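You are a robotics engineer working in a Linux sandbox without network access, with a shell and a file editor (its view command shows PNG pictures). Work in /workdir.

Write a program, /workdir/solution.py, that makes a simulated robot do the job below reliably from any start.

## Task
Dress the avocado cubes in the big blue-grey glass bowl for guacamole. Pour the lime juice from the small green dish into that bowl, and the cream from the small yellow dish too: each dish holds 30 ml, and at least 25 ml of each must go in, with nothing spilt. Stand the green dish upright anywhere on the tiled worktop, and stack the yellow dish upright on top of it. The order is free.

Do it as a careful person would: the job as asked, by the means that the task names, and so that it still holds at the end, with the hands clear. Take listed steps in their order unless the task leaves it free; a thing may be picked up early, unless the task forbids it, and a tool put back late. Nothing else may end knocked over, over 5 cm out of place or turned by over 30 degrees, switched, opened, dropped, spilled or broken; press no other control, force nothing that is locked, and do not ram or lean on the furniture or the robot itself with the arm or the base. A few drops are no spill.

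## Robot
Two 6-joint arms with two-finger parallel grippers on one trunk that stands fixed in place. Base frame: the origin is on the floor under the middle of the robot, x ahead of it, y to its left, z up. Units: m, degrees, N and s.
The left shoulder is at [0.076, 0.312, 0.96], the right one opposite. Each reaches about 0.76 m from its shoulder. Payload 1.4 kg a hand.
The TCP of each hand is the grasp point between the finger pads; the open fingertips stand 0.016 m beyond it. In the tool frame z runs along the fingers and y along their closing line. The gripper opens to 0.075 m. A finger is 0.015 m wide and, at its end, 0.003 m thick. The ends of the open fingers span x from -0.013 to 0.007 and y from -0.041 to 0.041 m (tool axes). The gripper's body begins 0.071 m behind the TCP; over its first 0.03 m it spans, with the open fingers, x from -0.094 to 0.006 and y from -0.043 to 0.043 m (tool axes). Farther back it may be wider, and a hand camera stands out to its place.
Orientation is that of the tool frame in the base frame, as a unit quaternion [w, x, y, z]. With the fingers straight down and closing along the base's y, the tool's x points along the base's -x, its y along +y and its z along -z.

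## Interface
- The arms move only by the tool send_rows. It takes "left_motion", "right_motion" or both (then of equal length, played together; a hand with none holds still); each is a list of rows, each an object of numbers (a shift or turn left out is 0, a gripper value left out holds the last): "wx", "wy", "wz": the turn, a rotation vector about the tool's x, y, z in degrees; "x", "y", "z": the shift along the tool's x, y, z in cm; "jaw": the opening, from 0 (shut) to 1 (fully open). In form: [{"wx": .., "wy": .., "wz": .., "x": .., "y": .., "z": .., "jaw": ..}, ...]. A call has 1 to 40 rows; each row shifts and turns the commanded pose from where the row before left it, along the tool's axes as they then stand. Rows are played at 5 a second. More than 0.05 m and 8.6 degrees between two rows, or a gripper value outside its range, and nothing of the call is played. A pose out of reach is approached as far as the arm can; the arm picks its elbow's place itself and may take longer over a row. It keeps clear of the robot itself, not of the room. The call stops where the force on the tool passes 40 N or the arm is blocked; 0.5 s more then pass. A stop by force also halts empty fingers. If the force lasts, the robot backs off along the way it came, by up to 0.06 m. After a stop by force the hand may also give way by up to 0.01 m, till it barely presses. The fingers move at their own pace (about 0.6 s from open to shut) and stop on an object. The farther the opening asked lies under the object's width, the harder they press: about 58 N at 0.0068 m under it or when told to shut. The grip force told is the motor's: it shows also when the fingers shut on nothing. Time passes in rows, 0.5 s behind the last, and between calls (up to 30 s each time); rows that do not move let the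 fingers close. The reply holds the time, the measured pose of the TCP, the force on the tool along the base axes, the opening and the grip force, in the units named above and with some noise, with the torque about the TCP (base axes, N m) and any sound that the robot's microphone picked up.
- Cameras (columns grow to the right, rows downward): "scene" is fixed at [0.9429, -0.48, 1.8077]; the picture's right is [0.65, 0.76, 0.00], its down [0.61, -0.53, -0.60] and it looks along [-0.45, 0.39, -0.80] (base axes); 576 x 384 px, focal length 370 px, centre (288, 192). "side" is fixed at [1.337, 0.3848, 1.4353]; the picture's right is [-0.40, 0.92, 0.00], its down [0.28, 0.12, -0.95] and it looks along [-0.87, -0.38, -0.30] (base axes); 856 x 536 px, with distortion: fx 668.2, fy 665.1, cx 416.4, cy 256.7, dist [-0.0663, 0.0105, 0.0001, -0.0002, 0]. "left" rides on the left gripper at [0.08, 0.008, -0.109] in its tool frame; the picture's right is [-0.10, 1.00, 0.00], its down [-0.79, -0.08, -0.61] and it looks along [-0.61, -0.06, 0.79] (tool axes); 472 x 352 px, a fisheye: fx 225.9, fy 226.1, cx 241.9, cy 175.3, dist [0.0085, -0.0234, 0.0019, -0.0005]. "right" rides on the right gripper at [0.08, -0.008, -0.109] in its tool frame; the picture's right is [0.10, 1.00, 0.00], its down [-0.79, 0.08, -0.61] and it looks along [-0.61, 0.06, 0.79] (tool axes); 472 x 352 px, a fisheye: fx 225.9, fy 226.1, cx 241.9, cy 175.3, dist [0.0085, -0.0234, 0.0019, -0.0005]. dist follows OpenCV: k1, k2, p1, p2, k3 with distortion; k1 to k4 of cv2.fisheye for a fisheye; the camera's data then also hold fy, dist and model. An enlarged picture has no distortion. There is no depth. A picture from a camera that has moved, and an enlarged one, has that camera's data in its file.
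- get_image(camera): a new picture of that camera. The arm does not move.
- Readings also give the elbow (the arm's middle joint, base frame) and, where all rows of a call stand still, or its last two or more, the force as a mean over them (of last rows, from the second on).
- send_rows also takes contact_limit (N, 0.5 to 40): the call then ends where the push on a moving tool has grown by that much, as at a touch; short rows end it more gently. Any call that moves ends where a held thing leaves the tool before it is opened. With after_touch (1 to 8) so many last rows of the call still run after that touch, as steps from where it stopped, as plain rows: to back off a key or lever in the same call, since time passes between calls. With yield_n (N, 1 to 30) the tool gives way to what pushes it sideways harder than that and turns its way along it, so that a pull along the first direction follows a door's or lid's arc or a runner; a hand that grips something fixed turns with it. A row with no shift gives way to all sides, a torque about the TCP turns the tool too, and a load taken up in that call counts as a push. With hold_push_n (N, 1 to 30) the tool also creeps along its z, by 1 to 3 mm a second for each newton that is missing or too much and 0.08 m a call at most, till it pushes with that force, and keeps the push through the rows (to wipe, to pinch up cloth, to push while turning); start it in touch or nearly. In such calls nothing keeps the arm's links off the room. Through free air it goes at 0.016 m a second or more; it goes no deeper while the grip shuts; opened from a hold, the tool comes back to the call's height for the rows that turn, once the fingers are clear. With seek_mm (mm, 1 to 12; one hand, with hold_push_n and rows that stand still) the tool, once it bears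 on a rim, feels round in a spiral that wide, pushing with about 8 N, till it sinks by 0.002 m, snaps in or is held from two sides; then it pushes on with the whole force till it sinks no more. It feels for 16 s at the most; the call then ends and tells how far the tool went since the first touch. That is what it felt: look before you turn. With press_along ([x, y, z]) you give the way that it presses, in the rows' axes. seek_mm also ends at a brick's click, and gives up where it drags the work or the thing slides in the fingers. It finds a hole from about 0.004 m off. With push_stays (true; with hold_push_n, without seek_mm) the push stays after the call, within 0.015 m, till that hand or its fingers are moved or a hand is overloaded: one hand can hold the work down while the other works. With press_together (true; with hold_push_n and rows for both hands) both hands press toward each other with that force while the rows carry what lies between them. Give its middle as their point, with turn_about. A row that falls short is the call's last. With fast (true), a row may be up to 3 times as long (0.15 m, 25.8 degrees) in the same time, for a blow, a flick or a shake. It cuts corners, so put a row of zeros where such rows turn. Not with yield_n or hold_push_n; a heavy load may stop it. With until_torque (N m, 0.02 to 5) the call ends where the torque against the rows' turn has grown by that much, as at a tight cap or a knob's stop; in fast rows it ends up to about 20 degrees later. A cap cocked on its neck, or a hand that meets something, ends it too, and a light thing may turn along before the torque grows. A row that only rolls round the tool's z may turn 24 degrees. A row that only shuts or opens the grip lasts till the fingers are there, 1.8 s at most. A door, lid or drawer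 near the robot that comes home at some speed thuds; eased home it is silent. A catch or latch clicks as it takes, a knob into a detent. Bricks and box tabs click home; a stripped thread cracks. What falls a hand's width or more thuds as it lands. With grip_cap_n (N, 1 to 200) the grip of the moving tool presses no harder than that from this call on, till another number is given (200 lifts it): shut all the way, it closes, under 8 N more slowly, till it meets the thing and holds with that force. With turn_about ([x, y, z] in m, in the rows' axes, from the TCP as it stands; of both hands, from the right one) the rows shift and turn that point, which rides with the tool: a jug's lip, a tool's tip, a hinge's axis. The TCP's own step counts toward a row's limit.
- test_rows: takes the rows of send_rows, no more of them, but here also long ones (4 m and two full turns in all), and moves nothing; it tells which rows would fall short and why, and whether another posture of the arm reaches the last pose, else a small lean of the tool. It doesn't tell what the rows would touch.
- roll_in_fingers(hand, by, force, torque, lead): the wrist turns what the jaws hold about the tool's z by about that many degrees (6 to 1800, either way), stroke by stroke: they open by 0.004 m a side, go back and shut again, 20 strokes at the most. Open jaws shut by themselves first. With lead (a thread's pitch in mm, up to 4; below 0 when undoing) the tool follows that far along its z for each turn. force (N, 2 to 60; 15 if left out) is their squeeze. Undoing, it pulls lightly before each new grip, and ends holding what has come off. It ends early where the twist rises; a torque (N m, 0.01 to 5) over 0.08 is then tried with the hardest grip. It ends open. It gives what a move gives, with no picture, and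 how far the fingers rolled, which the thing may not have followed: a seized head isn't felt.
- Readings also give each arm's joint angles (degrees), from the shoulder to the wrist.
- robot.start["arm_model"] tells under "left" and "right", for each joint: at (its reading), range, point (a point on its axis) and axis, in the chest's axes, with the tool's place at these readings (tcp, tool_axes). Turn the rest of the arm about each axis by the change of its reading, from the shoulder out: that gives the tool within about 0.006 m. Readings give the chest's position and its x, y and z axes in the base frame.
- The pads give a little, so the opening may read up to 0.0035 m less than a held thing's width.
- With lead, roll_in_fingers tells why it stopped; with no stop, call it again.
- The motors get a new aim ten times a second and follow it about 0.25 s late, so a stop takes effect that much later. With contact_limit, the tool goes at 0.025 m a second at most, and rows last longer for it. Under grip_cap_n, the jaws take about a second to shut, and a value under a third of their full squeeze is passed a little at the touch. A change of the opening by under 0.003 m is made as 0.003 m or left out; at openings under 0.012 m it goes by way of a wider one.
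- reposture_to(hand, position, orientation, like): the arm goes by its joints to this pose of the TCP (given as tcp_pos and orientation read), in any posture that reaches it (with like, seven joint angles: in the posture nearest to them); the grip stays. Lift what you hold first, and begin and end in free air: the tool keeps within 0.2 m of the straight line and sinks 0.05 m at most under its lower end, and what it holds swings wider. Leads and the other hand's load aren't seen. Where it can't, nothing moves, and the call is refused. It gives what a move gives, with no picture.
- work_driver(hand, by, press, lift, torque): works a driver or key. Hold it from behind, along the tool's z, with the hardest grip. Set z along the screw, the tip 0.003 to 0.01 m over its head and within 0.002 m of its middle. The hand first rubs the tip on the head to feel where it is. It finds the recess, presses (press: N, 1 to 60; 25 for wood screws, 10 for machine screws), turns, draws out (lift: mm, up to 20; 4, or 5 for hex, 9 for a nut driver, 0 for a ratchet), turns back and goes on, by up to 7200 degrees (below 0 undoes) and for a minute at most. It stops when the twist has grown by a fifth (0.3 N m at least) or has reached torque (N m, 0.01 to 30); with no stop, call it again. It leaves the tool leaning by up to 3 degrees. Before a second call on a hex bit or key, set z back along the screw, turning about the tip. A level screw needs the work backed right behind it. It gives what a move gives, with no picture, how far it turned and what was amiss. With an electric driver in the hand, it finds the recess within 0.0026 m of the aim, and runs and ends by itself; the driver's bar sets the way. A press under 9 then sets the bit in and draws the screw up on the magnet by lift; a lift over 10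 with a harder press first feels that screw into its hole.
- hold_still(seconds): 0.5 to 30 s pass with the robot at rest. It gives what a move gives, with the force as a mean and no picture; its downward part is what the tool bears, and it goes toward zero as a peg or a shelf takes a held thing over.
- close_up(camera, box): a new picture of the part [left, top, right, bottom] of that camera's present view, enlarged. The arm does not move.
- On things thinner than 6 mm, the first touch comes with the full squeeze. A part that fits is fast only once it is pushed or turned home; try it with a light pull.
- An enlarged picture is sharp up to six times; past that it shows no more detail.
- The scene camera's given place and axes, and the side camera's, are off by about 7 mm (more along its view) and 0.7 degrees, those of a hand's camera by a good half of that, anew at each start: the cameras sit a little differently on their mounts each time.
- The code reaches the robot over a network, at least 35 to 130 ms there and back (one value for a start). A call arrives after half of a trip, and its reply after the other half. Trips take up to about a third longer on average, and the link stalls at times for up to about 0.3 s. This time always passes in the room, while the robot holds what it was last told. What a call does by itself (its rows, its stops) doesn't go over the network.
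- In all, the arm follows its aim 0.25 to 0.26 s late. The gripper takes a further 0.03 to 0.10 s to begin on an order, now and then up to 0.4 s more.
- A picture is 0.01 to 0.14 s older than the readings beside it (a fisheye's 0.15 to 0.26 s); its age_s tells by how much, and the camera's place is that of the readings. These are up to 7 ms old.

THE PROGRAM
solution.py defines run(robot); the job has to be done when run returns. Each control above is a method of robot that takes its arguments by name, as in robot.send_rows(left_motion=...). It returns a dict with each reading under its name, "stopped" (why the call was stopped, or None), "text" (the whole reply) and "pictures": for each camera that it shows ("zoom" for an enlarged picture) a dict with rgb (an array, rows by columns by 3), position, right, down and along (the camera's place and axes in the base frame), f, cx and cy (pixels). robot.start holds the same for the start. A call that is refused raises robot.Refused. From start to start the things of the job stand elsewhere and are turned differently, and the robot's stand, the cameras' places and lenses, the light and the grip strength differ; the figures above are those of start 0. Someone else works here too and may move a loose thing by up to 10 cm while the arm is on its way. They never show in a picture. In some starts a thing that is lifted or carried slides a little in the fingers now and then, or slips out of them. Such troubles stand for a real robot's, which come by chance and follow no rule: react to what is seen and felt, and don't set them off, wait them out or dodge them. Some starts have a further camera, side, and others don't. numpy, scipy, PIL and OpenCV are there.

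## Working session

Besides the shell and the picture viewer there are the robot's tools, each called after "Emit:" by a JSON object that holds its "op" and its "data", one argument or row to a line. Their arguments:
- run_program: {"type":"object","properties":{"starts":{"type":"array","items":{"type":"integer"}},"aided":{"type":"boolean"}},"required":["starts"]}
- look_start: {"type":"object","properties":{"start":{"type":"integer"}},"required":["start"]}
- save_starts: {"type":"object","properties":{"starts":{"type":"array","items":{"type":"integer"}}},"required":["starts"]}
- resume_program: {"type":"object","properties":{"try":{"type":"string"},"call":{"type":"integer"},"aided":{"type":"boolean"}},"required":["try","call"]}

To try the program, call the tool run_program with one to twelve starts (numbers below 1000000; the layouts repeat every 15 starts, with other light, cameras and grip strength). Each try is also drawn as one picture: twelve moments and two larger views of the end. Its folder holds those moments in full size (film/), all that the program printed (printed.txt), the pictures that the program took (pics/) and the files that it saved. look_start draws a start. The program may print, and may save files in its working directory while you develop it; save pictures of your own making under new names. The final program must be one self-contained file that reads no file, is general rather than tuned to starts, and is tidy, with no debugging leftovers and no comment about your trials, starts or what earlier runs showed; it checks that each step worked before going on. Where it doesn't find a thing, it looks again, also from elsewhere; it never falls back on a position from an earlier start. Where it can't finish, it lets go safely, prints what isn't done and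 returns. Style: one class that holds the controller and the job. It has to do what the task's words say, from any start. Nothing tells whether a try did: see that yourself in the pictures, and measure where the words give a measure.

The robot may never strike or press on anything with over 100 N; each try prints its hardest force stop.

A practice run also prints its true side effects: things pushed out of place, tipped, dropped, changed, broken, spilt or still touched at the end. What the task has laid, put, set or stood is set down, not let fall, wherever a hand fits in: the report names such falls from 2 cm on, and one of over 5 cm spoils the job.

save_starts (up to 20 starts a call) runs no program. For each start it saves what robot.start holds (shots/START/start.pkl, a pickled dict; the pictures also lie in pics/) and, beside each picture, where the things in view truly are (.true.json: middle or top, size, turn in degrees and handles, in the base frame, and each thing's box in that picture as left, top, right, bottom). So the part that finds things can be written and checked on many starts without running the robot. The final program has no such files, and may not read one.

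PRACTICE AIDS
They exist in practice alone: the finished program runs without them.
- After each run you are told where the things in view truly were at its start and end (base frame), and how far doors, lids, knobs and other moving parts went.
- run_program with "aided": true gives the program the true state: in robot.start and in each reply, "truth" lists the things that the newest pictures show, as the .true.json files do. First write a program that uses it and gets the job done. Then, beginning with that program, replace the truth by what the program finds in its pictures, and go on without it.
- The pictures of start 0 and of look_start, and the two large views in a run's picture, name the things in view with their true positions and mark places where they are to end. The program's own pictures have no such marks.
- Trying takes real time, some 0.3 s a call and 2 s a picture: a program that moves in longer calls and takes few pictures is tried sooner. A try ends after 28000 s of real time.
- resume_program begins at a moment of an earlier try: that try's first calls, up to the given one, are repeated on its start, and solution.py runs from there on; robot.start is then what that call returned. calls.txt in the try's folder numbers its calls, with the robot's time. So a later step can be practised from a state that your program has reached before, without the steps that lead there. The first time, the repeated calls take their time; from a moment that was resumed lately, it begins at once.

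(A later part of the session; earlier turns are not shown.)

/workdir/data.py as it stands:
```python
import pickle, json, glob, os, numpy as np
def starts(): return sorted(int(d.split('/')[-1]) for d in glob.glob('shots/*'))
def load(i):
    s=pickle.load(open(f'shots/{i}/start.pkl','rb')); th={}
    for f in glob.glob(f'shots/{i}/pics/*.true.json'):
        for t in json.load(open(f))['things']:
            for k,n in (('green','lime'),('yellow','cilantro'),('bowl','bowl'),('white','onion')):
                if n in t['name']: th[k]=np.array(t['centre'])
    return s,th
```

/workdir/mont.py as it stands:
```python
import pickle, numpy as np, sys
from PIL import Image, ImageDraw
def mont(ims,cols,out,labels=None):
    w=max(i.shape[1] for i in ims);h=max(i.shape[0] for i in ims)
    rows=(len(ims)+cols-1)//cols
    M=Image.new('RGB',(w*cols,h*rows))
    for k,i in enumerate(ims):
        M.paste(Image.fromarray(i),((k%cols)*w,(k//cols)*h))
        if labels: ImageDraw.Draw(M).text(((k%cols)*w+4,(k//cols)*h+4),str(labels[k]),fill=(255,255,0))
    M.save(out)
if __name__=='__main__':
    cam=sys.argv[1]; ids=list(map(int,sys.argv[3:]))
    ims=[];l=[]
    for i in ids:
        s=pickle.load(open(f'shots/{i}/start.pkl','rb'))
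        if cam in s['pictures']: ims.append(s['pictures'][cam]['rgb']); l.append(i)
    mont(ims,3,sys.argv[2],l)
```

View /workdir/view/a.png

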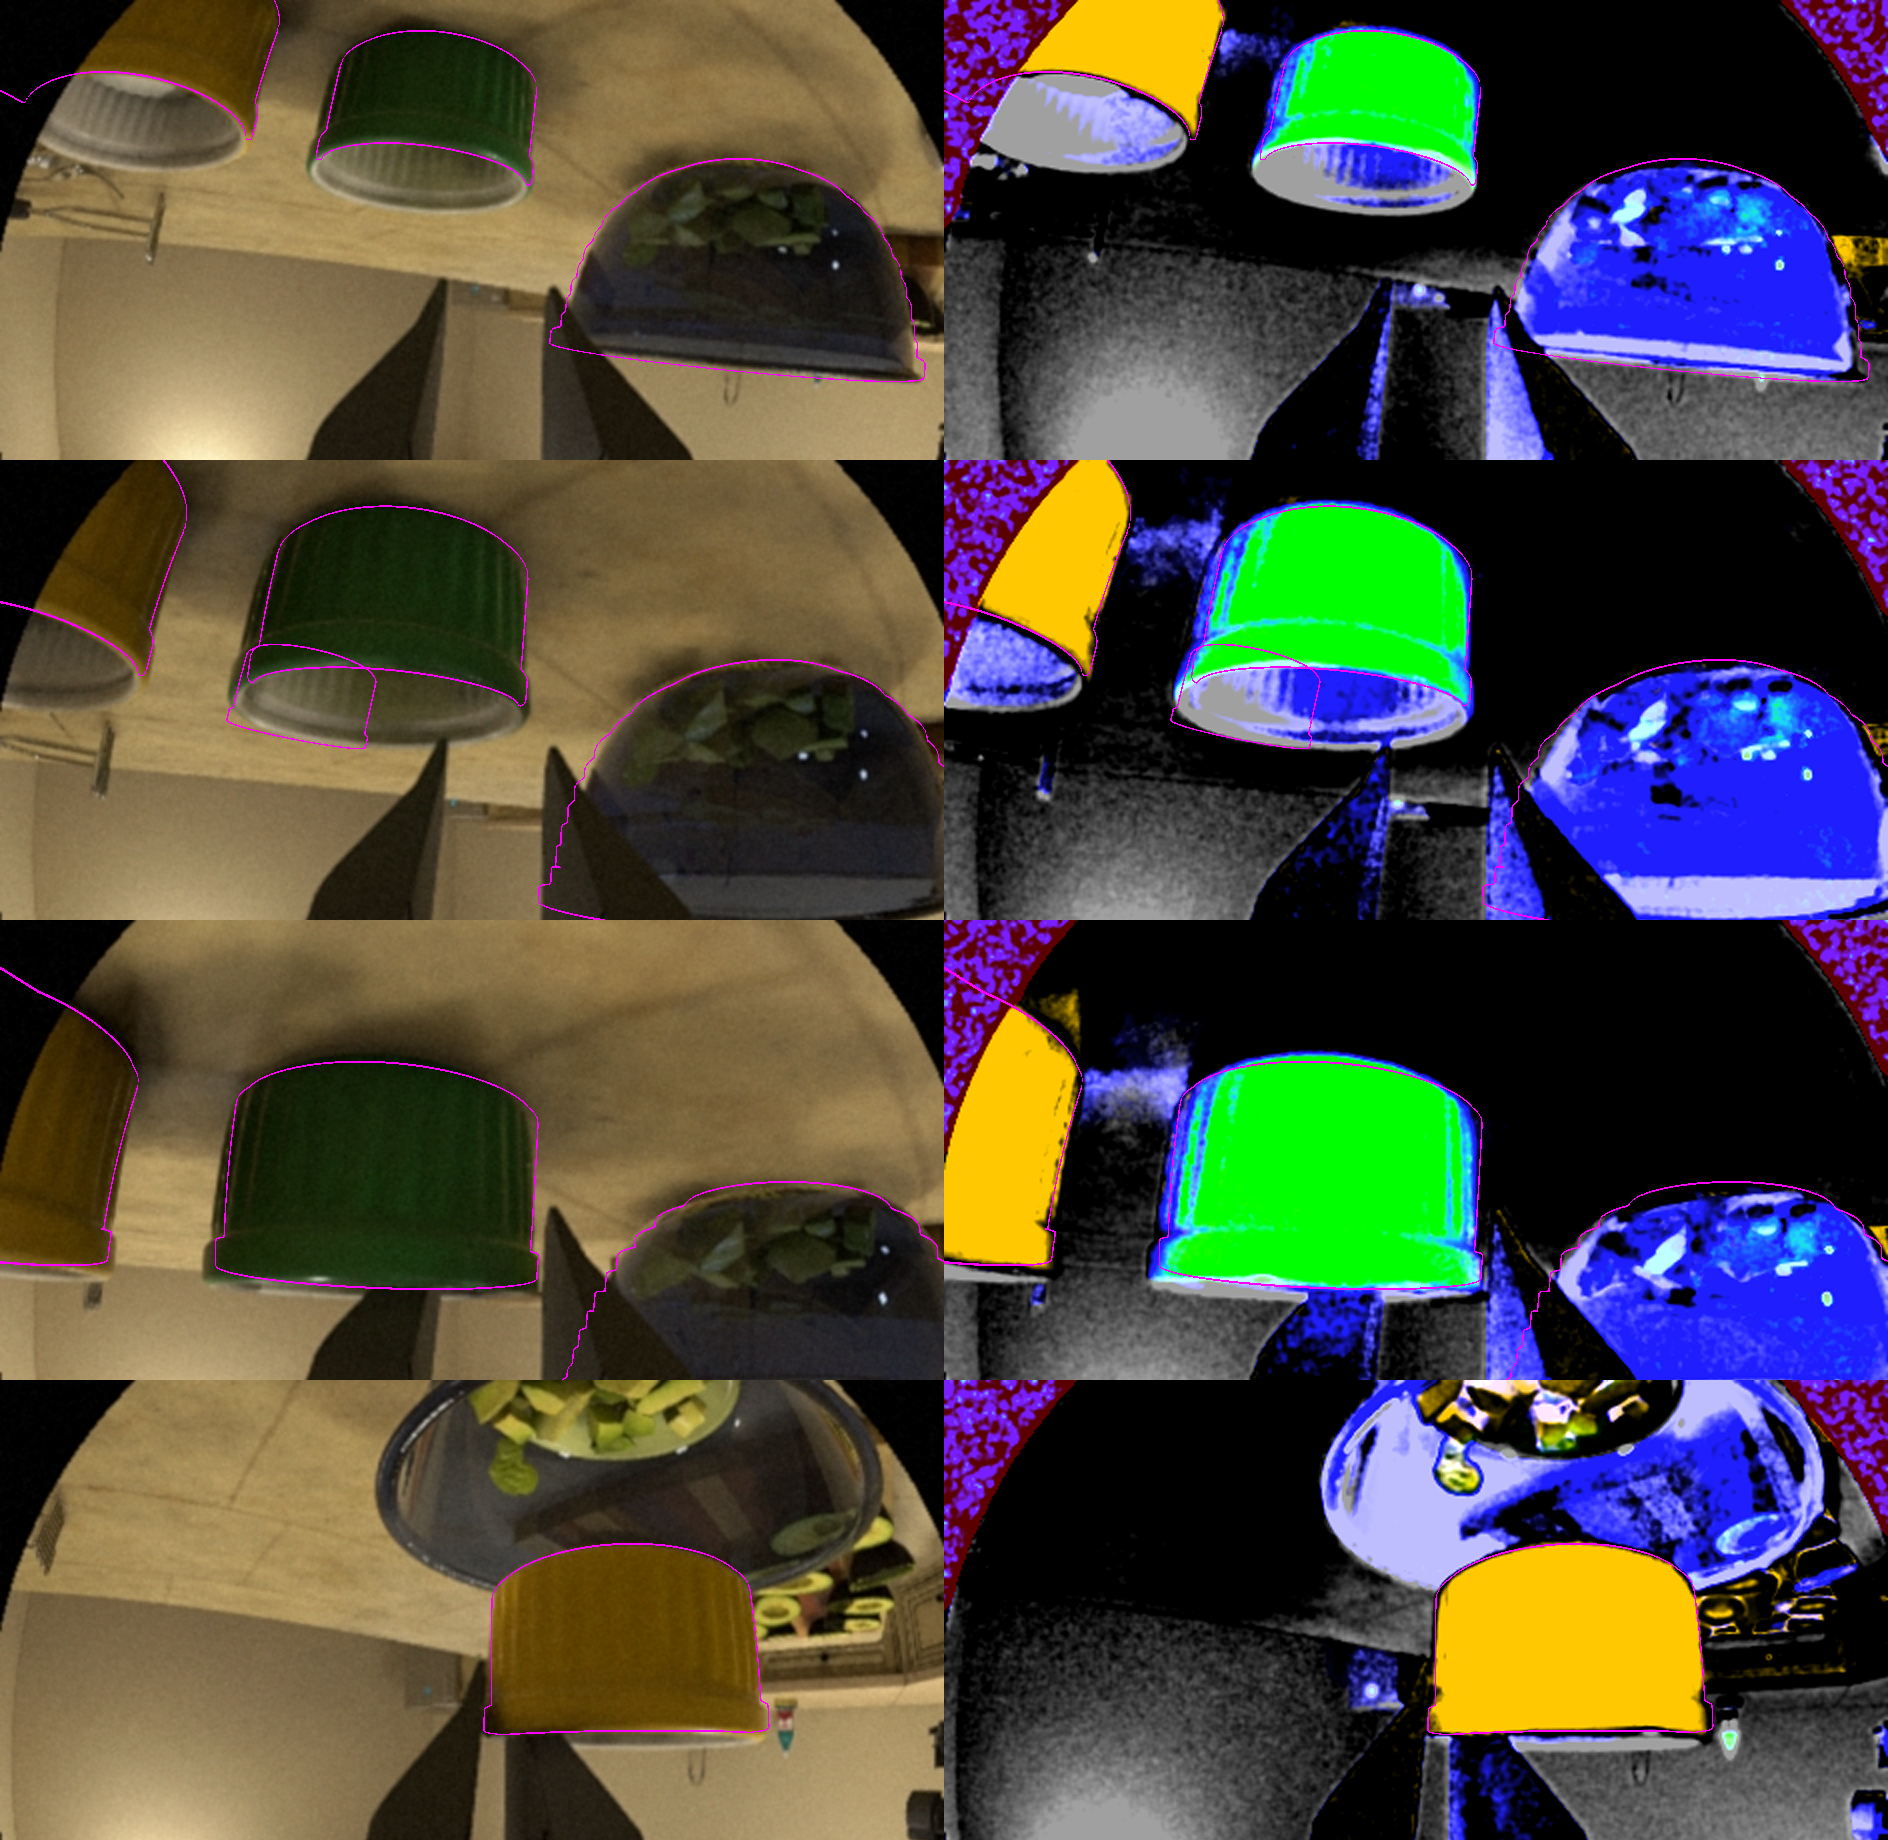

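```bash
cd /workdir && cat sol.py
```

```text
"""Pour the lime juice and the cream into the glass bowl, then stack the two dishes.

The right hand does it all. It pinches a dish by its side wall, leaning forward to reach it,
and its camera guides every step. Poses are 4 x 4 matrices; units are m and degrees.
"""
import numpy as np
from scipy import ndimage
from scipy.optimize import least_squares
from scipy.spatial.transform import Rotation

inv, norm = np.linalg.inv, np.linalg.norm
X, Y, UP = np.eye(3)

WORKTOP = 0.91
DISH_HEIGHT, DISH_RADIUS = 0.046, 0.0447
BOWL_HEIGHT, BOWL_RADIUS = 0.108, 0.1205
# A vessel's outline is a pile of discs about its middle: radius, bottom, top.
DISH = np.array([(0.0405, -0.023, -0.02), (0.0425, -0.021, 0.014), (DISH_RADIUS, 0.0145, 0.021)])
BOWL = np.array([(r, z, z + 0.01) for r, z in zip(
    (0.06, 0.076, 0.086, 0.095, 0.1, 0.105, 0.108, 0.111, 0.113, 0.115),
    np.arange(-0.054, 0.04, 0.01))] + [(BOWL_RADIUS, 0.046, 0.053)])
# Outline, height, and by how many pixels the colour falls short of the outline.
VESSELS = {"green": (DISH, DISH_HEIGHT, 1.1), "bowl": (BOWL, BOWL_HEIGHT, 3.0),
           "yellow": (DISH, DISH_HEIGHT, 0.7), "white": (DISH, DISH_HEIGHT, 0.5)}
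COLOURED = ("green", "yellow")

# Balls that fill the hand with its jaws ajar and its camera: x, y, z, radius in the tool frame.
HAND = np.array([(x, side * y, z, r) for side in (-1, 1) for x, y, z, r in (
    (0.002, 0.017, 0.013, 0.004), (-0.001, 0.017, -0.002, 0.007), (-0.002, 0.02, -0.02, 0.01),
    (-0.005, 0.026, -0.045, 0.013), (-0.007, 0.032, -0.075, 0.016), (-0.045, 0.032, -0.075, 0.016),
    (-0.08, 0.032, -0.075, 0.016))] + [(-0.044, 0, -0.12, 0.035), (-0.044, 0, -0.17, 0.045),
                                       (0.045, -0.004, -0.11, 0.01), (0.08, -0.008, -0.109, 0.015)])
FINGERTIPS = np.array([(0.007, -0.039, 0.016), (0.007, 0.039, 0.016)])
AJAR = 0.44
HANGING = np.array([0.0, 30, 90, 60, 90, 0])        # joint angles with the tool straight down
STIFFNESS = np.array([1.4, 1.4, 1.4, 0.17, 0.17, 0.17])     # N m a degree
FULL_WEIGHT, EMPTY_WEIGHT = 1.9, 1.6                # N

LOOKOUTS = ((0.37, -0.3, 1.14, 0, 50), (0.36, -0.48, 1.13, 20, 48), (0.38, -0.14, 1.16, -15, 45),
            (0.42, -0.3, 1.2, 0, 32), (0.36, -0.3, 1.16, 35, 45))   # x, y, z, heading, lean
APPROACH = ((0.035, 0.06), (0.012, 0.03), (0.0, 0.0))   # how far behind and above the grasp
POUR_ANGLE = 110
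TRIES = 6


class Setback(Exception):
    """A step did not work."""


def unit(v):
    return v / norm(v, axis=-1, keepdims=True)


def ramp(v, zero, one):
    return np.clip((v - zero) / (one - zero), 0, 1)


def grid(*values):
    """Every combination of the values, one to a row."""
    return np.stack(np.meshgrid(*values, indexing="ij"), -1).reshape(-1, len(values))


def turn(axis, degrees=1.0):
    vector = np.radians(degrees)[..., None] * np.asarray(axis, float)
    return Rotation.from_rotvec(vector.reshape(-1, 3)).as_matrix().reshape(vector.shape + (3,))


def turn_vector(pose):
    return np.degrees(Rotation.from_matrix(pose[:3, :3]).as_rotvec())


def frame(axes, origin):
    pose = np.zeros(np.broadcast_shapes(np.shape(axes)[:-2], np.shape(origin)[:-1]) + (4, 4))
    pose[..., :3, :3], pose[..., :3, 3], pose[..., 3, 3] = axes, origin, 1
    return pose


def carry(poses, points):
    """Points of a frame, as seen from outside it."""
    return points @ np.swapaxes(poses[..., :3, :3], -1, -2) + poses[..., None, :3, 3]


def leaning(lean):
    return turn(Y, -np.asarray(lean)) @ np.diag([-1.0, 1, -1])


def between(start, end, step, angle):
    """Poses on the straight way from start to end, at most step and angle apart."""
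    shift, twist = (end - start)[:3, 3], turn_vector(inv(start) @ end)
    count = int(max(norm(shift) / step, norm(twist) / angle)) + 1
    share = np.arange(1, count + 1) / count
    return frame(start[:3, :3] @ turn(twist, share), start[:3, 3] + share[:, None] * shift)


def cover(shape, offset, axis, rays, blur, inset=0.0, wall_only=False):
    """How far each ray meets a vessel at this offset from the eye, from 0 to 1."""
    rise = rays @ axis
    flat = np.sqrt(1 - rise ** 2) + 1e-6
    ahead = (rays @ offset - rise * (offset @ axis)) / flat ** 2
    miss = np.abs(rays @ np.cross(offset, axis)) / flat
    level = (ahead * rise - offset @ axis) * flat

    def climb(radius):
        return np.sqrt(np.maximum(radius ** 2 - miss ** 2, 0)) * rise

    depth = np.max([np.minimum(r - miss, np.abs(climb(r)) + np.minimum(level - low * flat, high * flat - level))
                    for r, low, high in shape], 0)
    if wall_only:
        depth = np.minimum(depth, 0.0227 * flat - level + climb(0.0425))
    return 0.5 + 0.5 * np.tanh((depth / np.maximum(ahead, 1e-3) - inset) / blur)


class Cook:
    def __init__(self, robot):
        self.robot = robot
        self.reply = robot.start
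        self.load_arm_model(robot.start)
        self.load_camera_model(robot.start["pictures"]["right"])
        self.goal = self.aim = self.reading()   # where the hand should read, and what is commanded
        self.trim = np.zeros(6)                 # joint offsets that make up for friction
        self.misread = np.eye(4)                # the true tool frame in the one that is read
        self.places = {}                        # the middle of each vessel that stands
        self.spots = np.zeros((0, 3))           # where a dish could stand on bare tiles
        self.held = None
        self.hold = np.eye(4)                   # the held dish in the tool frame
        self.weight = 0.0
        self.poured = set()

    # ---------------------------------------------------------------- the job

    def run(self):
        try:
            self.persist(self.get_ready)
            self.persist(self.serve, "green")
            self.persist(self.serve, "yellow")
            print("Done: both dishes are poured, and the yellow one stands on the green one.")
        except Setback:
            self.give_up()

    def persist(self, step, *args):
        for _ in range(TRIES):
            try:
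                return step(*args)
            except Setback as trouble:
                print("Setback:", trouble)
                self.recover()
        raise Setback

    def get_ready(self):
        pose = self.wanted()
        self.line(frame(pose[:3, :3], np.maximum(pose[:3, 3], [-1, -1, WORKTOP + 0.1])), step=0.025)
        self.line(self.lookout(0), step=0.03, jaw=1.0)
        self.calibrate_camera()

    def serve(self, kind):
        """Empty a dish into the bowl and stand it where it belongs."""
        if not self.held:
            self.survey(kind, "bowl", "green")
            if self.finished(kind):
                return
            self.pick(kind)
        if kind not in self.poured:
            self.pour()
        if kind == "green":
            self.stand_on_worktop()
        else:
            self.stack()
        self.survey(kind, "green")
        if not self.finished(kind):
            raise Setback(f"the {kind} dish does not stand where it should")

    def finished(self, kind):
        if kind == "green" or kind not in self.poured:
            return kind in self.poured
        gap = self.places["yellow"] - self.places["green"]
        return gap[2] > DISH_HEIGHT / 2 and norm(gap[:2]) < 0.012

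    def pick(self, kind):
        for _ in range(4):
            side, heading, lean, cost = self.plan_grasp(kind, self.places)
            if cost > 100:
                raise Setback(f"there is no way to take hold of the {kind} dish")
            place = self.places[kind]
            self.travel(self.grasp_pose(place, side, heading, lean, *APPROACH[0]), jaw=AJAR)
            self.settle(0.005)
            self.expect(kind)
            if norm(self.places[kind] - place) < 0.012:
                break
        side, heading, lean, _ = self.plan_grasp(kind, self.places, near=(side, heading))
        for back, up in APPROACH[1:]:
            self.home_in(kind, lambda place: self.grasp_pose(place, side, heading, lean, back, up))
        self.hold = inv(self.where()) @ frame(turn(UP, heading), self.places[kind])
        self.grip(0.0)
        self.held = kind
        self.check_hold()
        del self.places[kind]
        self.weight = EMPTY_WEIGHT if kind in self.poured else FULL_WEIGHT
        self.rise(0.02, 0.06)
        self.look()

    def home_in(self, kind, target):
        """Bring the hand to target(place), looking anew at the vessel after each move."""
        for _ in range(4):
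            place = self.places[kind]
            self.line(target(place), step=0.008)
            self.settle(0.003)
            self.expect(kind)
            if norm(self.places[kind] - place) > 0.02:
                raise Setback(f"the {kind} dish has moved")
            miss = norm((target(self.places[kind]) - self.where())[:3, 3])
            if miss < 0.004:
                return
        if miss > 0.008:
            raise Setback(f"the hand does not come to its place at the {kind} dish")

    def pour(self):
        self.survey("bowl")
        for _ in range(4):
            place = self.places["bowl"]
            self.travel(self.plan_pour()[0])
            self.expect("bowl")
            if norm(self.places["bowl"] - place) < 0.025:
                break
        else:
            raise Setback("the bowl is not under the dish")
        way = self.plan_pour()
        self.line(way[0])
        self.settle(0.006)
        try:
            self.follow(way)
            self.settle(0.006)
            self.robot.hold_still(seconds=5)
            self.look(others=False)
            if (self.where() @ self.hold)[2, 2] < np.cos(np.radians(96)):
                self.poured.add(self.held)
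                self.weight = EMPTY_WEIGHT
        finally:
            if self.held:
                reached = np.argmin(norm(way - self.where(), axis=(1, 2)))
                self.follow(way[reached::-1])
        if self.held not in self.poured:
            raise Setback("the dish was not tipped far enough to empty it")

    def stand_on_worktop(self):
        self.survey()
        for _ in range(4):
            spot, heading = self.plan_spot()
            self.travel(self.holding(spot + 0.06 * UP, heading))
            self.look()
            if self.plan_heading(spot)[1] < 30:
                break
        else:
            raise Setback("there is no room for the green dish")
        self.line(self.holding(spot + 0.02 * UP, heading), step=0.008)
        self.settle(0.003)
        self.look()
        self.set_down(spot, heading)

    def stack(self):
        self.survey("green")
        for _ in range(4):
            place = self.places["green"]
            heading, cost = self.plan_heading(place + DISH_HEIGHT * UP, "green")
            if cost > 100:
                raise Setback("there is no way to the top of the green dish")
            self.travel(self.holding(place + (DISH_HEIGHT + 0.035) * UP, heading))
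            self.settle(0.005)
            self.expect("green")
            if norm(self.places["green"] - place) < 0.02:
                break
        self.home_in("green", lambda place: self.holding(place + (DISH_HEIGHT + 0.01) * UP, heading))
        self.set_down(self.places["green"] + DISH_HEIGHT * UP, heading)

    def set_down(self, place, heading):
        """Lower the dish until what lies under it bears it, let go and rise."""
        pose = self.holding(place - 0.002 * UP, heading)
        self.line(pose, step=0.003)
        for self.weight in np.linspace(self.weight, 0, 4)[1:]:
            self.follow([pose])
        for _ in range(8):
            height = self.where()[2, 3]
            pose[2, 3] -= 0.004
            self.line(pose, step=0.003)
            if height - self.where()[2, 3] < 0.0015:
                break
        else:
            raise Setback("the dish finds nothing to stand on")
        self.let_go()
        self.rise(0.03, 0.06)

    def let_go(self):
        if self.held:
            self.places[self.held] = (self.where() @ self.hold)[:3, 3]
        self.held, self.weight, self.trim = None, 0.0, np.zeros(6)
        self.follow([self.where()])
        self.grip(AJAR)

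    def recover(self):
        """Get the hand clear of whatever it was near."""
        try:
            if not self.held:
                self.let_go()
            if self.where()[2, 3] < WORKTOP + 0.13:
                self.rise(0.02, 0.05)
        except Setback as trouble:
            print("Setback:", trouble)

    def give_up(self):
        try:
            if self.held:
                self.stand_on_worktop()
            self.travel(self.lookout(0))
        except Setback as trouble:
            print("Setback:", trouble)
        left = [f"pouring the {kind} dish" for kind in COLOURED if kind not in self.poured]
        print("Not done:", ", ".join(left + ["stacking the yellow dish on the green one"]))

    # ---------------------------------------------------------------- planning

    def lookout(self, number):
        *place, heading, lean = LOOKOUTS[number]
        if self.held:
            return frame(turn(UP, heading) @ self.hold[:3, :3].T, np.array(place) - 0.03 * UP)
        return frame(turn(UP, heading) @ leaning(lean), place)

    def holding(self, place, heading):
        """The tool's pose that holds the dish upright at this place."""
        return frame(turn(UP, heading), place) @ inv(self.hold)

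    @staticmethod
    def grasp_pose(place, side, heading, lean, back=0.0, up=0.0):
        """Jaws astride the dish's left (side 1) or right (-1) wall, their tips 22 mm under the rim."""
        tip = 0.016 * np.cos(np.radians(lean)) + 0.007 * np.sin(np.radians(lean))
        offset = np.stack(np.broadcast_arrays(0.002 - back, 0.039 * side, 0.001 + tip + up), -1)
        return frame(turn(UP, heading), place) @ frame(leaning(lean), offset)

    def cost(self, poses, places, wide=0.025, laden=False):
        """How near these tool poses come to the vessels, the worktop and the joints' ends.

        It is 0 with ample room, and over 100 where a pose will not do.
        """
        balls = HAND
        if laden:
            rim = carry(self.hold, (turn(UP, np.arange(0, 360, 30)) @ [0.04, 0, -0.018]))
            balls = np.vstack([HAND, np.c_[rim, np.full(len(rim), 0.005)]])
        points = carry(poses, balls[:, :3])
        gaps = [(points[..., :len(HAND), 2] - HAND[:, 3] - WORKTOP).min(-1) * wide / 0.02]
        for kind, place in places.items():
            shape, height, _ = VESSELS[kind]
            out = norm(points[..., :2] - place[:2], axis=-1) - shape[-1, 0]
            over = points[..., 2] - place[2] - height / 2
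            gap = np.where((out > 0) & (over > 0), np.hypot(out, over), np.maximum(out, over))
            gaps.append((gap - balls[:, 3]).min(-1))
        shares = [gap / wide for gap in gaps] + [self.joints(poses @ inv(self.misread))[1] / 20]
        return sum(10 * np.maximum(1 - share, 0) ** 2 + 100 * (share < 0) for share in shares)

    def plan_grasp(self, kind, places, near=None):
< truncated lines 359-460 >
...m(m @ tip for m, tip in zip(across, FINGERTIPS)))
        if norm(found - eye) < 0.016:
            self.mount[:3, 3] = found

    def survey(self, *kinds):
        """Look over the worktop, from one place after another, until these vessels are seen."""
        missing = set(kinds)
        for number in range(len(LOOKOUTS)):
            self.travel(self.lookout(number))
            missing -= self.look(map_spots=not self.held)
            if not missing and (self.places.keys() | {self.held} >= VESSELS.keys() or number >= 2):
                return
        if missing:
            raise Setback("cannot find: " + ", ".join(sorted(missing)))

    def expect(self, kind):
        if kind not in self.look() and kind not in self.look():
            raise Setback(f"the {kind} vessel is not in sight")

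    def look(self, others=True, map_spots=False):
        """Take a picture, update the hold and the places from it, and name the standing vessels seen."""
        image = self.photograph()
        camera = self.where() @ self.mount
        eye, rays = camera[:3, 3], self.rays @ camera[:3, :3].T
        tints, clear = self.tints(image, eye, rays)
        found, outlines = {}, {}
        for kind in sorted(VESSELS, key=lambda name: name != self.held)[:len(VESSELS) if others else 1]:
            if kind == self.held:
                dish = self.where() @ self.hold
                guesses = [(dish[:3, 3] - eye, dish[:3, 2])]
            else:
                guesses = [(offset, UP) for offset in self.guesses(kind, tints[kind] * clear, eye, rays)]
            fits = [self.fit(kind, tints[kind], clear, rays, *guess) for guess in guesses]
            offset, axis, match = max(fits, key=lambda fit: fit[2], default=(None, None, 0))
            if match > 0.7:
                found[kind] = eye + offset, axis, match
                outlines[kind] = cover(VESSELS[kind][0], offset, axis, rays, 1 / self.focal, -2 / self.focal) > 0.5
                clear = clear & ~outlines[kind]
        if self.held:
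            self.update_hold(found.pop(self.held, None))
        seen = self.level(found, eye)
        if map_spots:
            self.map_spots(tints["tile"] | outlines.get("green", False))
        return seen

    def tints(self, image, eye, rays):
        """How much each pixel looks like each vessel and like the tiles, and which pixels count."""
        if self.tile is None:
            ground = eye + rays * ((WORKTOP - eye[2]) / np.minimum(rays[..., 2:], -1e-6))
            self.tile = np.median(image[norm(ground - [0.72, -0.4, WORKTOP], axis=-1) < 0.22], 0)
        r, g, b = np.moveaxis(image / self.tile, -1, 0)
        blue, green = (b - r) / (b + r + 0.1), (g - r) / (g + r + 0.1)
        cool = ndimage.gaussian_filter(np.maximum(blue, 1.5 * green), 0.8)
        tints = {"green": ramp(green, 0.08, 0.22),
                 "yellow": ramp(blue, -0.15, -0.45) * ramp(r, 0.15, 0.3) * ramp(green, -0.2, -0.12),
                 "white": ramp(blue, 0.04, 0.12) * ramp(r, 0.3, 0.45),
                 "bowl": ramp(cool, 0.02, 0.08) * ramp(r, 0.85, 0.65) * ramp(green, 0.25, 0.18),
                 "tile": (np.abs(blue) < 0.09) & (np.abs(green) < 0.05) & (r > 0.5)}
        black, _ = ndimage.label(ndimage.gaussian_filter(np.max([r, g, b], 0), 1.5) < 0.09)
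        corners = black[[0, 0, -1, -1], [0, -1, 0, -1]]
        return tints, ~ndimage.binary_dilation(np.isin(black, corners[corners > 0]), iterations=3)

    def guesses(self, kind, tint, eye, rays):
        """Offsets from the eye at which a vessel may stand: its last place, and its colour's patches."""
        offsets = [self.places[kind] - eye] if kind in self.places else []
        patches, _ = ndimage.label(ndimage.binary_opening((tint > 0.5) & (rays[..., 2] < -0.03), iterations=2))
        sizes = np.bincount(patches.ravel())[1:]
        for patch in [i + 1 for i in np.argsort(-sizes)[:5] if sizes[i] > 60]:
            ray = rays[patches == patch].mean(0)
            offset = ray * (WORKTOP + VESSELS[kind][1] / 2 - eye[2]) / ray[2]
            offset += 0.034 * (kind in COLOURED) * unit(ray * [1, 1, 0])
            if norm(offset) < 0.75:
                offsets.append(offset)
        return offsets

    def fit(self, kind, tint, clear, rays, offset, axis):
        """Shift and tilt a vessel's outline onto its colour. Gives the offset, the axis and the match."""
        shape, height, inset = VESSELS[kind]
        tilts = np.linalg.svd(axis[None])[2][1:]
        state = np.r_[offset, 0, 0]
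        for blur in (4, 1.3):
            size = np.arcsin(min(np.hypot(shape[-1, 0], height / 2) / norm(state[:3]), 0.9))
            stride = max(1, round(size * self.focal * blur / 70))
            some = np.s_[::stride, ::stride]
            near = clear[some] & (rays[some] @ unit(state[:3]) > np.cos(1.1 * size + 3 * blur / self.focal))
            lines, colour = rays[some][near], tint[some][near]
            if colour.sum() < 30:
                return offset, axis, 0.0

            def model(x):
                return cover(shape, x[:3], unit(axis + x[3:] @ tilts), lines, blur / self.focal,
                             inset / self.focal, kind in COLOURED)

            state = least_squares(lambda x: np.r_[(model(x) - colour) * stride, x[3:] / 0.02], state, method="lm",
                                  x_scale=[0.002] * 3 + [0.03] * 2, max_nfev=150, xtol=1e-3, ftol=1e-4).x
        inside, colour = model(state) > 0.5, colour > 0.5
        shown = inside.sum() * (stride / (size * self.focal)) ** 2
        match = (inside & colour).sum() / max((inside | colour).sum(), 1) * min(1, (shown / 1.2) ** 0.25)
        return state[:3], unit(axis + state[3:] @ tilts), match

    def update_hold(self, sighting):
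        if sighting is None:
            raise Setback(f"the {self.held} dish is not seen in the hand")
        middle, axis, _ = sighting
        pose = self.where()
        ahead = unit(np.cross(pose[:3, 1], axis))
        self.hold = inv(pose) @ frame(np.transpose([ahead, np.cross(axis, ahead), axis]), middle)

    def level(self, found, eye):
        """Correct the hand's tilt and height so that the vessels stand upright on the worktop."""
        wrist = carry(self.where(), self.wrist[None])[0]
        heights = {}
        for kind, (middle, axis, _) in found.items():
            height = WORKTOP + VESSELS[kind][1] / 2
            if kind == "yellow" and "green" in found:
                gap = middle - found["green"][0]
                height += DISH_HEIGHT * (norm(gap[:2]) < 0.06 and gap[2] > 0.02)
            if abs(middle[2] - height) < 0.015 + 0.12 * norm(middle - eye) and axis[2] > 0.96:
                heights[kind] = height
        if not heights:
            return set()
        middles, axes, matches = (np.array([found[kind][i] for kind in heights]) for i in range(3))
        ranges = norm(middles - eye, axis=1)
        doubt = ranges * np.maximum(1, (1 - matches) / 0.06) * [1 if kind in COLOURED else 2 for kind in heights]

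        def corrected(x):
            tilt = turn([x[0], x[1], 0])
            change = frame(tilt, wrist - tilt @ wrist + x[2] * UP)
            return change, carry(change, middles + unit(middles - eye) * x[3:, None])

        def misfit(x):
            change, places = corrected(x)
            return np.r_[x[:2] / 3, x[2] / 0.008, x[3:] / (0.001 + 0.06 * doubt * ranges),
                         (places[:, 2] - list(heights.values())) / (0.006 * doubt),
                         ((axes @ change[:2, :3].T) / (0.1 * doubt[:, None])).ravel()]

        change, places = corrected(least_squares(misfit, np.zeros(3 + len(heights)), loss="soft_l1",
                                                 x_scale=[1, 1] + [0.003] * (1 + len(heights))).x)
        self.misread = inv(self.reading()) @ change @ self.where()
        self.places.update(zip(heights, places))
        return set(heights)

    def map_spots(self, bare):
        """Note the spots round which the picture shows nothing but tiles."""
        camera = self.where() @ self.mount
        rays = self.rays @ camera[:3, :3].T
        ground = camera[:3, 3] + rays * ((WORKTOP - camera[2, 3]) / np.minimum(rays[..., 2:], -1e-6))
        close = norm(ground - [0.6, -0.3, WORKTOP], axis=-1) < 0.45
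        ground, bare, spots = ground[close], bare[close], []
        for spot in grid(np.arange(0.5, 0.71, 0.025), np.arange(-0.55, 0.01, 0.025), [WORKTOP]):
            away = norm(ground - spot, axis=1)
            if away.min() < 0.01 and bare[away < 0.06].mean() > 0.97:
                spots.append(spot + DISH_HEIGHT / 2 * UP)
        self.spots = np.array(spots).reshape(-1, 3)

    # ---------------------------------------------------------------- moving

    def load_arm_model(self, start):
        model, chest = start["arm_model"]["right"], np.array(start["chest position"])
        used = np.any(model["axis"], axis=1)
        self.limits = np.array(model["range"])[used]
        self.rest, self.axes = np.array(model["at"])[used], unit(np.array(model["axis"])[used])
        self.pivots = np.array(model["point"])[used] + chest
        self.tool = frame(Rotation.from_matrix(np.transpose(model["tool_axes"])).as_matrix(), model["tcp"] + chest)
        self.tool, self.pivots, self.axes = self.forward(HANGING)
        self.rest = HANGING
        self.wrist = carry(inv(self.tool), np.array([[*self.pivots[5, :2], self.pivots[4, 2]]]))[0]

    def forward(self, angles):
        """The tool's pose at these joint angles, and each joint's place and axis."""
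        pose, pivots, axes = np.eye(4), [], []
        for pivot, axis, angle in zip(self.pivots, self.axes, angles - self.rest):
            pivots.append(pose[:3, :3] @ pivot + pose[:3, 3])
            axes.append(pose[:3, :3] @ axis)
            rotation = turn(axis, angle)
            pose = pose @ frame(rotation, pivot - rotation @ pivot)
        return pose @ self.tool, np.array(pivots), np.array(axes)

    def joints(self, poses):
        """Joint angles for tool poses, and the least room to a joint's end (degrees) or to full stretch (mm)."""
        wrist = carry(poses, self.wrist[None])[..., 0, :] - self.pivots[0]
        pan = np.arctan2(wrist[..., 1], wrist[..., 0])
        hand = turn(UP, -np.degrees(pan)) @ poses[..., :3, :3] @ self.tool[:3, :3].T
        pitch = np.arctan2(hand[..., 0, 2], hand[..., 2, 2])
        swing = np.arcsin(np.clip(hand[..., 1, 2], -1, 1))
        roll = -np.arctan2(hand[..., 1, 0], hand[..., 1, 1])
        # The links in the arm's plane, as complex numbers: height + i reach.
        chain = np.vstack([self.pivots[:4], carry(self.tool, self.wrist[None])])
        stub, upper, fore, neck = np.diff(chain[:, 2] + 1j * chain[:, 0])
        span = wrist[..., 2] + 1j * norm(wrist[..., :2], axis=-1) - stub - neck * np.exp(1j * pitch)
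        cosine = (abs(span) ** 2 - abs(upper) ** 2 - abs(fore) ** 2) / (2 * abs(upper * fore))
        bend = np.arccos(np.clip(cosine, -1, 0.993)) - np.angle(fore / upper)
        lift = np.angle(span / (upper + fore * np.exp(1j * bend)))
        angles = HANGING + np.degrees(np.stack([pan, lift, bend, pitch - lift - bend, swing, roll], -1))
        middle = self.limits.mean(1)
        angles = (angles - middle + 180) % 360 - 180 + middle
        room = (self.limits[:, 1] - middle - np.abs(angles - middle)).min(-1)
        return angles, np.minimum(room, 1000 * (abs(upper) + abs(fore) - abs(span)))

    def reading(self):
        w, x, y, z = self.reply["right_orientation"]
        return frame(Rotation.from_quat([x, y, z, w]).as_matrix(), self.reply["right_tcp_pos"])

    def where(self):
        return self.reading() @ self.misread

    def wanted(self):
        return self.goal @ self.misread

    def braced(self, pose):
        """The command that brings the soft arm to this pose under the dish's weight."""
        angles = self.joints(pose)[0]
        _, pivots, axes = self.forward(angles)
        torque = self.weight * np.cross(axes, (pose @ self.hold)[:3, 3] - pivots) @ UP
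        angles = angles + torque / STIFFNESS + self.trim
        return self.forward(np.clip(angles, self.limits[:, 0] + 1, self.limits[:, 1] - 1))[0]

    def follow(self, poses, jaw=None):
        rows = []
        for pose in poses:
            self.goal = pose @ inv(self.misread)
            for aim in between(self.aim, self.braced(self.goal), 0.045, 8):
                step = inv(self.aim) @ aim
                rows.append(dict(zip(("x", "y", "z", "wx", "wy", "wz"),
                                     np.r_[100 * step[:3, 3], turn_vector(step)].tolist())))
                self.aim = aim
        if jaw is not None:
            rows[0]["jaw"] = jaw
        for first in range(0, len(rows), 40):
            try:
                self.reply = self.robot.send_rows(right_motion=rows[first:first + 40])
                trouble = self.reply["stopped"]
            except self.robot.Refused as refusal:
                trouble = str(refusal)
            if trouble or "out of reach" in self.reply["text"]:
                self.goal = self.aim = self.reading()
                self.trim = np.zeros(6)
            if self.held:
                self.check_hold()
            if trouble:
                raise Setback(f"the move was stopped: {trouble}")

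    def line(self, pose, step=0.015, jaw=None):
        self.follow([*between(self.wanted(), pose, step, 250 * step), pose], jaw)

    def rise(self, back, up):
        self.line(self.raised(self.wanted(), back, up), step=0.01)

    def travel(self, end, jaw=None):
        """Go to a pose by the way that keeps clearest of everything."""
        start, step = self.wanted(), 0.018 if self.held else 0.03
        lifts = [(0, 0), (0, 0.04), (0.04, 0.04), (0.02, 0.09), (0.07, 0.09), (0.1, 0.14)]
        ways = []
        for first, last in grid(range(len(lifts)), range(len(lifts))):
            stops = [start, self.raised(start, *lifts[first]), self.raised(end, *lifts[last]), end]
            ways.append(np.concatenate([between(a, b, step, 6) for a, b in zip(stops, stops[1:])]))
        costs = [self.cost(way, self.places, 0.04, bool(self.held)).sum() + len(way) / 2 for way in ways]
        self.trim = np.zeros(6)
        self.follow(ways[np.argmin(costs)], jaw)

    def settle(self, tolerance):
        """Lead the joints on until friction no longer keeps the hand from its goal."""
        for _ in range(4):
            if norm((self.goal - self.reading())[:3, 3]) < tolerance:
                return
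            self.trim = np.clip(self.trim + 0.7 * (self.joints(self.goal)[0] - self.joints(self.reading())[0]), -5, 5)
            self.follow([self.wanted()] * 2)

    def grip(self, jaw):
        self.follow([self.wanted()] * 5, jaw)

    def check_hold(self):
        if not 0.002 < self.reply["right_width"] < 0.02:
            kind, self.held, self.weight = self.held, None, 0.0
            raise Setback(f"the {kind} dish is not in the fingers")


def run(robot):
    Cook(robot).run()
```

```bash
cd /workdir && cat dev.py mk.sh rp.py off.py; ls runs view
```

```text
# ======================= development wrapper =======================
import pickle, time as _time, traceback, sys as _sys
class Spy:
    def __init__(s, robot):
        s.robot, s.start, s.Refused, s.log, s.lines = robot, robot.start, robot.Refused, [], []
        s.n = 0
    def say(s, *a): s.lines.append(' '.join(map(str, a)))
    def tag(s):
        f, names = _sys._getframe(), []
        while f:
            if f.f_code.co_name in Cook.__dict__ and f.f_code.co_name not in ('run', 'persist', 'serve', 'photograph', 'follow', 'look', 'expect'): names.append(f.f_code.co_name)
            f = f.f_back
        return '/'.join(names[::-1])
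    def truth(s, r):
        return {k: t for t in r.get('truth') or [] for k, n in (('green', 'lime'), ('yellow', 'cilantro'), ('bowl', 'bowl'), ('white', 'onion')) if n in t['name']}
    def send_rows(s, **kw):
        r = s.robot.send_rows(**kw); s.n += 1; c = s.cook; c.reply = r
        extra = [l for l in r['text'].split('\n') if not l.startswith(('left_', 'right_', 'time', 'chest', 'right joints allow', 'truth'))]
        th = s.truth(r)
        s.say('#%d t%.1f' % (s.n, r['time']), s.tag(), 'n%d' % len(kw['right_motion']), 'at', c.where()[:3, 3].round(3), 'err', ((c.reading() - c.goal)[:3, 3] * 1000).round(), 'w', r['right_width'],
              *(['%s %s t%s' % (c.held[0], th[c.held]['centre'], th[c.held].get('tilt'))] if c.held in th else []), r['stopped'] or '', extra or '')
        s.log.append(dict(kind='move', n=s.n, r=r, goal=c.goal, aim=c.aim))
        return r
    def hold_still(s, **kw):
        s.n += 1
        return s.robot.hold_still(**kw)
    def get_image(s, camera):
        r = s.robot.get_image(camera=camera); s.n += 1; c = s.cook
        state = {k: pickle.loads(pickle.dumps(getattr(c, k))) for k in ('misread', 'places', 'held', 'hold', 'mount', 'tile')}
        s.log.append(dict(kind='pic', n=s.n, tag=s.tag(), r=c.reply, pic=r['pictures'][camera], truth=r.get('truth'), state=state))
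        s.th = s.truth(r)
        return r
def run(robot):
    np.set_printoptions(suppress=True, linewidth=200)
    spy = Spy(robot); c = spy.cook = Cook(spy); lv = c.level
    def level(found, eye):
        seen = lv(found, eye)
        def err(k, p): return ((p - spy.th[k]['centre']) * 1000).round() if k in spy.th else p.round(3)
        held = ''
        if c.held: held = 'HOLD %s lean %.1f roll %.1f e%s' % ((c.hold[:3, 3] * 1000).round(1), np.degrees(np.arctan2(-c.hold[0, 2], -c.hold[2, 2])), np.degrees(c.hold[1, 2]), err(c.held, (c.where() @ c.hold)[:3, 3]))
        spy.say('#%d   LOOK' % spy.n, spy.tag(), *['%s%s %.2f' % (k[0], err(k, c.places[k]) if k in seen else 'X', f[2]) for k, f in found.items()], 'mis', turn_vector(c.misread).round(1), (c.misread[:3, 3] * 1000).round(), held)
        return seen
    c.level = level
    for name in ('plan_grasp', 'plan_spot', 'plan_pour', 'recover'):
        def wrap(f, name=name):
            def g(*a, **k):
                t = _time.process_time(); out = f(*a, **k)
                if name == 'plan_pour': spy.say('   PLAN pour', 'room %.0f' % c.joints(out)[1].min(), c.joints(out[-1])[0].round(), 'tilt %.0f' % np.degrees(np.arccos((out[-1] @ c.hold)[2, 2])), ((out[0] @ c.hold)[:3, 3] - c.places['bowl']).round(3))
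                elif 'plan_spot' not in spy.tag() or name == 'plan_spot': spy.say('   PLAN', name, out and [np.round(o, 3).tolist() for o in out], '%.1fs' % (_time.process_time() - t))
                return out
            return g
        setattr(c, name, wrap(getattr(c, name)))
    try:
        c.run()
    except Exception:
        spy.say(traceback.format_exc()); print(traceback.format_exc()[-400:])
    finally:
        pickle.dump(spy.log, open('log.pkl', 'wb')); open('trace.txt', 'w').write('\n'.join(spy.lines) + '\n')
cat sol.py dev.py > solution.py
# replay pictures of a run: rp.py RUN cols n...
from off import *
import sys
def replay(run,l):
    i=int(run.split('start')[1]); c=Cook(Fake(load(i%15)[0])); c.reply=l['r']; c.load_camera_model(l['pic'])
    for k,v in l['state'].items(): setattr(c,k,pickle.loads(pickle.dumps(v)))
    feed(c,l); spy(c); return c
if __name__=='__main__':
    run=sys.argv[1]; P={l['n']:l for l in pics(run)}; ims=[]
    np.set_printoptions(suppress=True)
    for n in map(int,sys.argv[3:]):
        l=P[n]; c=replay(run,l)
        try: seen=c.look()
        except Setback as e: print(n,e); ims+=[cv2.resize(l['pic']['rgb'],None,fx=2,fy=2)[:460]]*2; continue
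        print(n,l['tag'],seen,*['%s %s %.2f'%(k[0],np.degrees(a[:2]).round(1),s) for k,(m,a,s) in c.found.items()])
        m,clear=c.tints(c.photograph(),c.eye,c.rays@c.cam[:3,:3].T)
        o=m['green'][...,None]*[0,255,0]+m['yellow'][...,None]*[255,200,0]+m['white'][...,None]*[160,160,160]+m['bowl'][...,None]*[30,30,255]+~clear[...,None]*[90,0,0]
        ims+=[draw(c,l['pic']['rgb'])[:460],draw(c,np.clip(o,0,255).astype(np.uint8))[:460]]
    mont(ims,int(sys.argv[2]),'view/a.png')
import sol, pickle, numpy as np, cv2, time
from sol import *
from data import load
from mont import mont
def pics(run): return [l for l in pickle.load(open(f'runs/{run}/log.pkl','rb')) if l['kind']=='pic']
class Fake:
    def __init__(s,start): s.start=start
    def get_image(s,camera): return s.next
    def hold_still(s,seconds): return s.next
def feed(c,l): c.robot.next=dict(l['r'],pictures={'right':l['pic']}); c.reply=l['r']
def truth(l,i):
    th=load(i)[1]; th['white']=th['bowl']+[0.117,-0.439,-0.031]
    for t in l['truth'] or []:
        for k,n in (('green','lime'),('yellow','cilantro')):
            if n in t['name']: th[k]=np.array(t['centre'])
    return th
def spy(c):
    lv=c.level
    def level(found,eye):
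        c.found,c.eye,c.cam=dict(found),eye,c.where()@c.mount
        return lv(found,eye)
    c.level=level
def draw(c,rgb):
    im=cv2.resize(rgb,None,fx=2,fy=2,interpolation=cv2.INTER_CUBIC); D=c.rays@c.cam[:3,:3].T
    F=dict(c.found)
    if c.held: d=c.cam@inv(c.mount)@c.hold; F[c.held]=(d[:3,3],d[:3,2],1)
    for k,(m,a,s) in F.items():
        v=cv2.resize(cover(VESSELS[k][0],m-c.eye,a,D,1/c.focal,0,k in COLOURED),None,fx=2,fy=2); im[abs(v-0.5)<0.15]=[255,0,255]
    return im
if __name__=='__main__':
    ims=[];R={k:[] for k in VESSELS};E=[]
    for i in [0, 3, 6, 9, 13, 18, 19, 23, 26, 28, 31, 43]:
        l=pics(f'009_start{i}')[0]; th=truth(l,i); c=Cook(Fake(load(i)[0])); feed(c,l); spy(c); e0=c.mount[:3,3].copy(); c.calibrate_camera(); E.append(c.mount[:3,3]-e0)
        t=time.time(); seen=c.look(map_spots=True); ims.append(draw(c,l['pic']['rgb'])[:340,100:])
        print(i,'%.1fs'%(time.time()-t),'lens',(E[-1]*1000).round(1),'mis',turn_vector(c.misread).round(1),(c.misread[:3,3]*1000).round(),'spots',len(c.spots))
        print('    ',*['%s %s r%.0f %.2f |'%(k[0],((c.places[k]-th[k])*1000).round() if k in seen else 'X',(norm(m-c.eye)-norm(th[k]-c.eye))*1000,s) for k,(m,a,s) in c.found.items()])
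        for k,(m,a,s) in c.found.items(): R[k].append((norm(m-c.eye)-norm(th[k]-c.eye))*1000)
    print({k:(np.median(v).round(1),np.std(v).round(1)) for k,v in R.items()},np.mean(E,0)*1000,np.std(E,0)*1000)
    mont(ims,2,'view/a.png')
runs:
002_start0
003_start0
004_start0
005_start0
008_start0
009_start0
009_start13
009_start18
009_start19
009_start23
009_start26
009_start28
009_start3
009_start31
009_start43
009_start6
009_start9
010_start1
011_start1

view:
a.png
b.png
```

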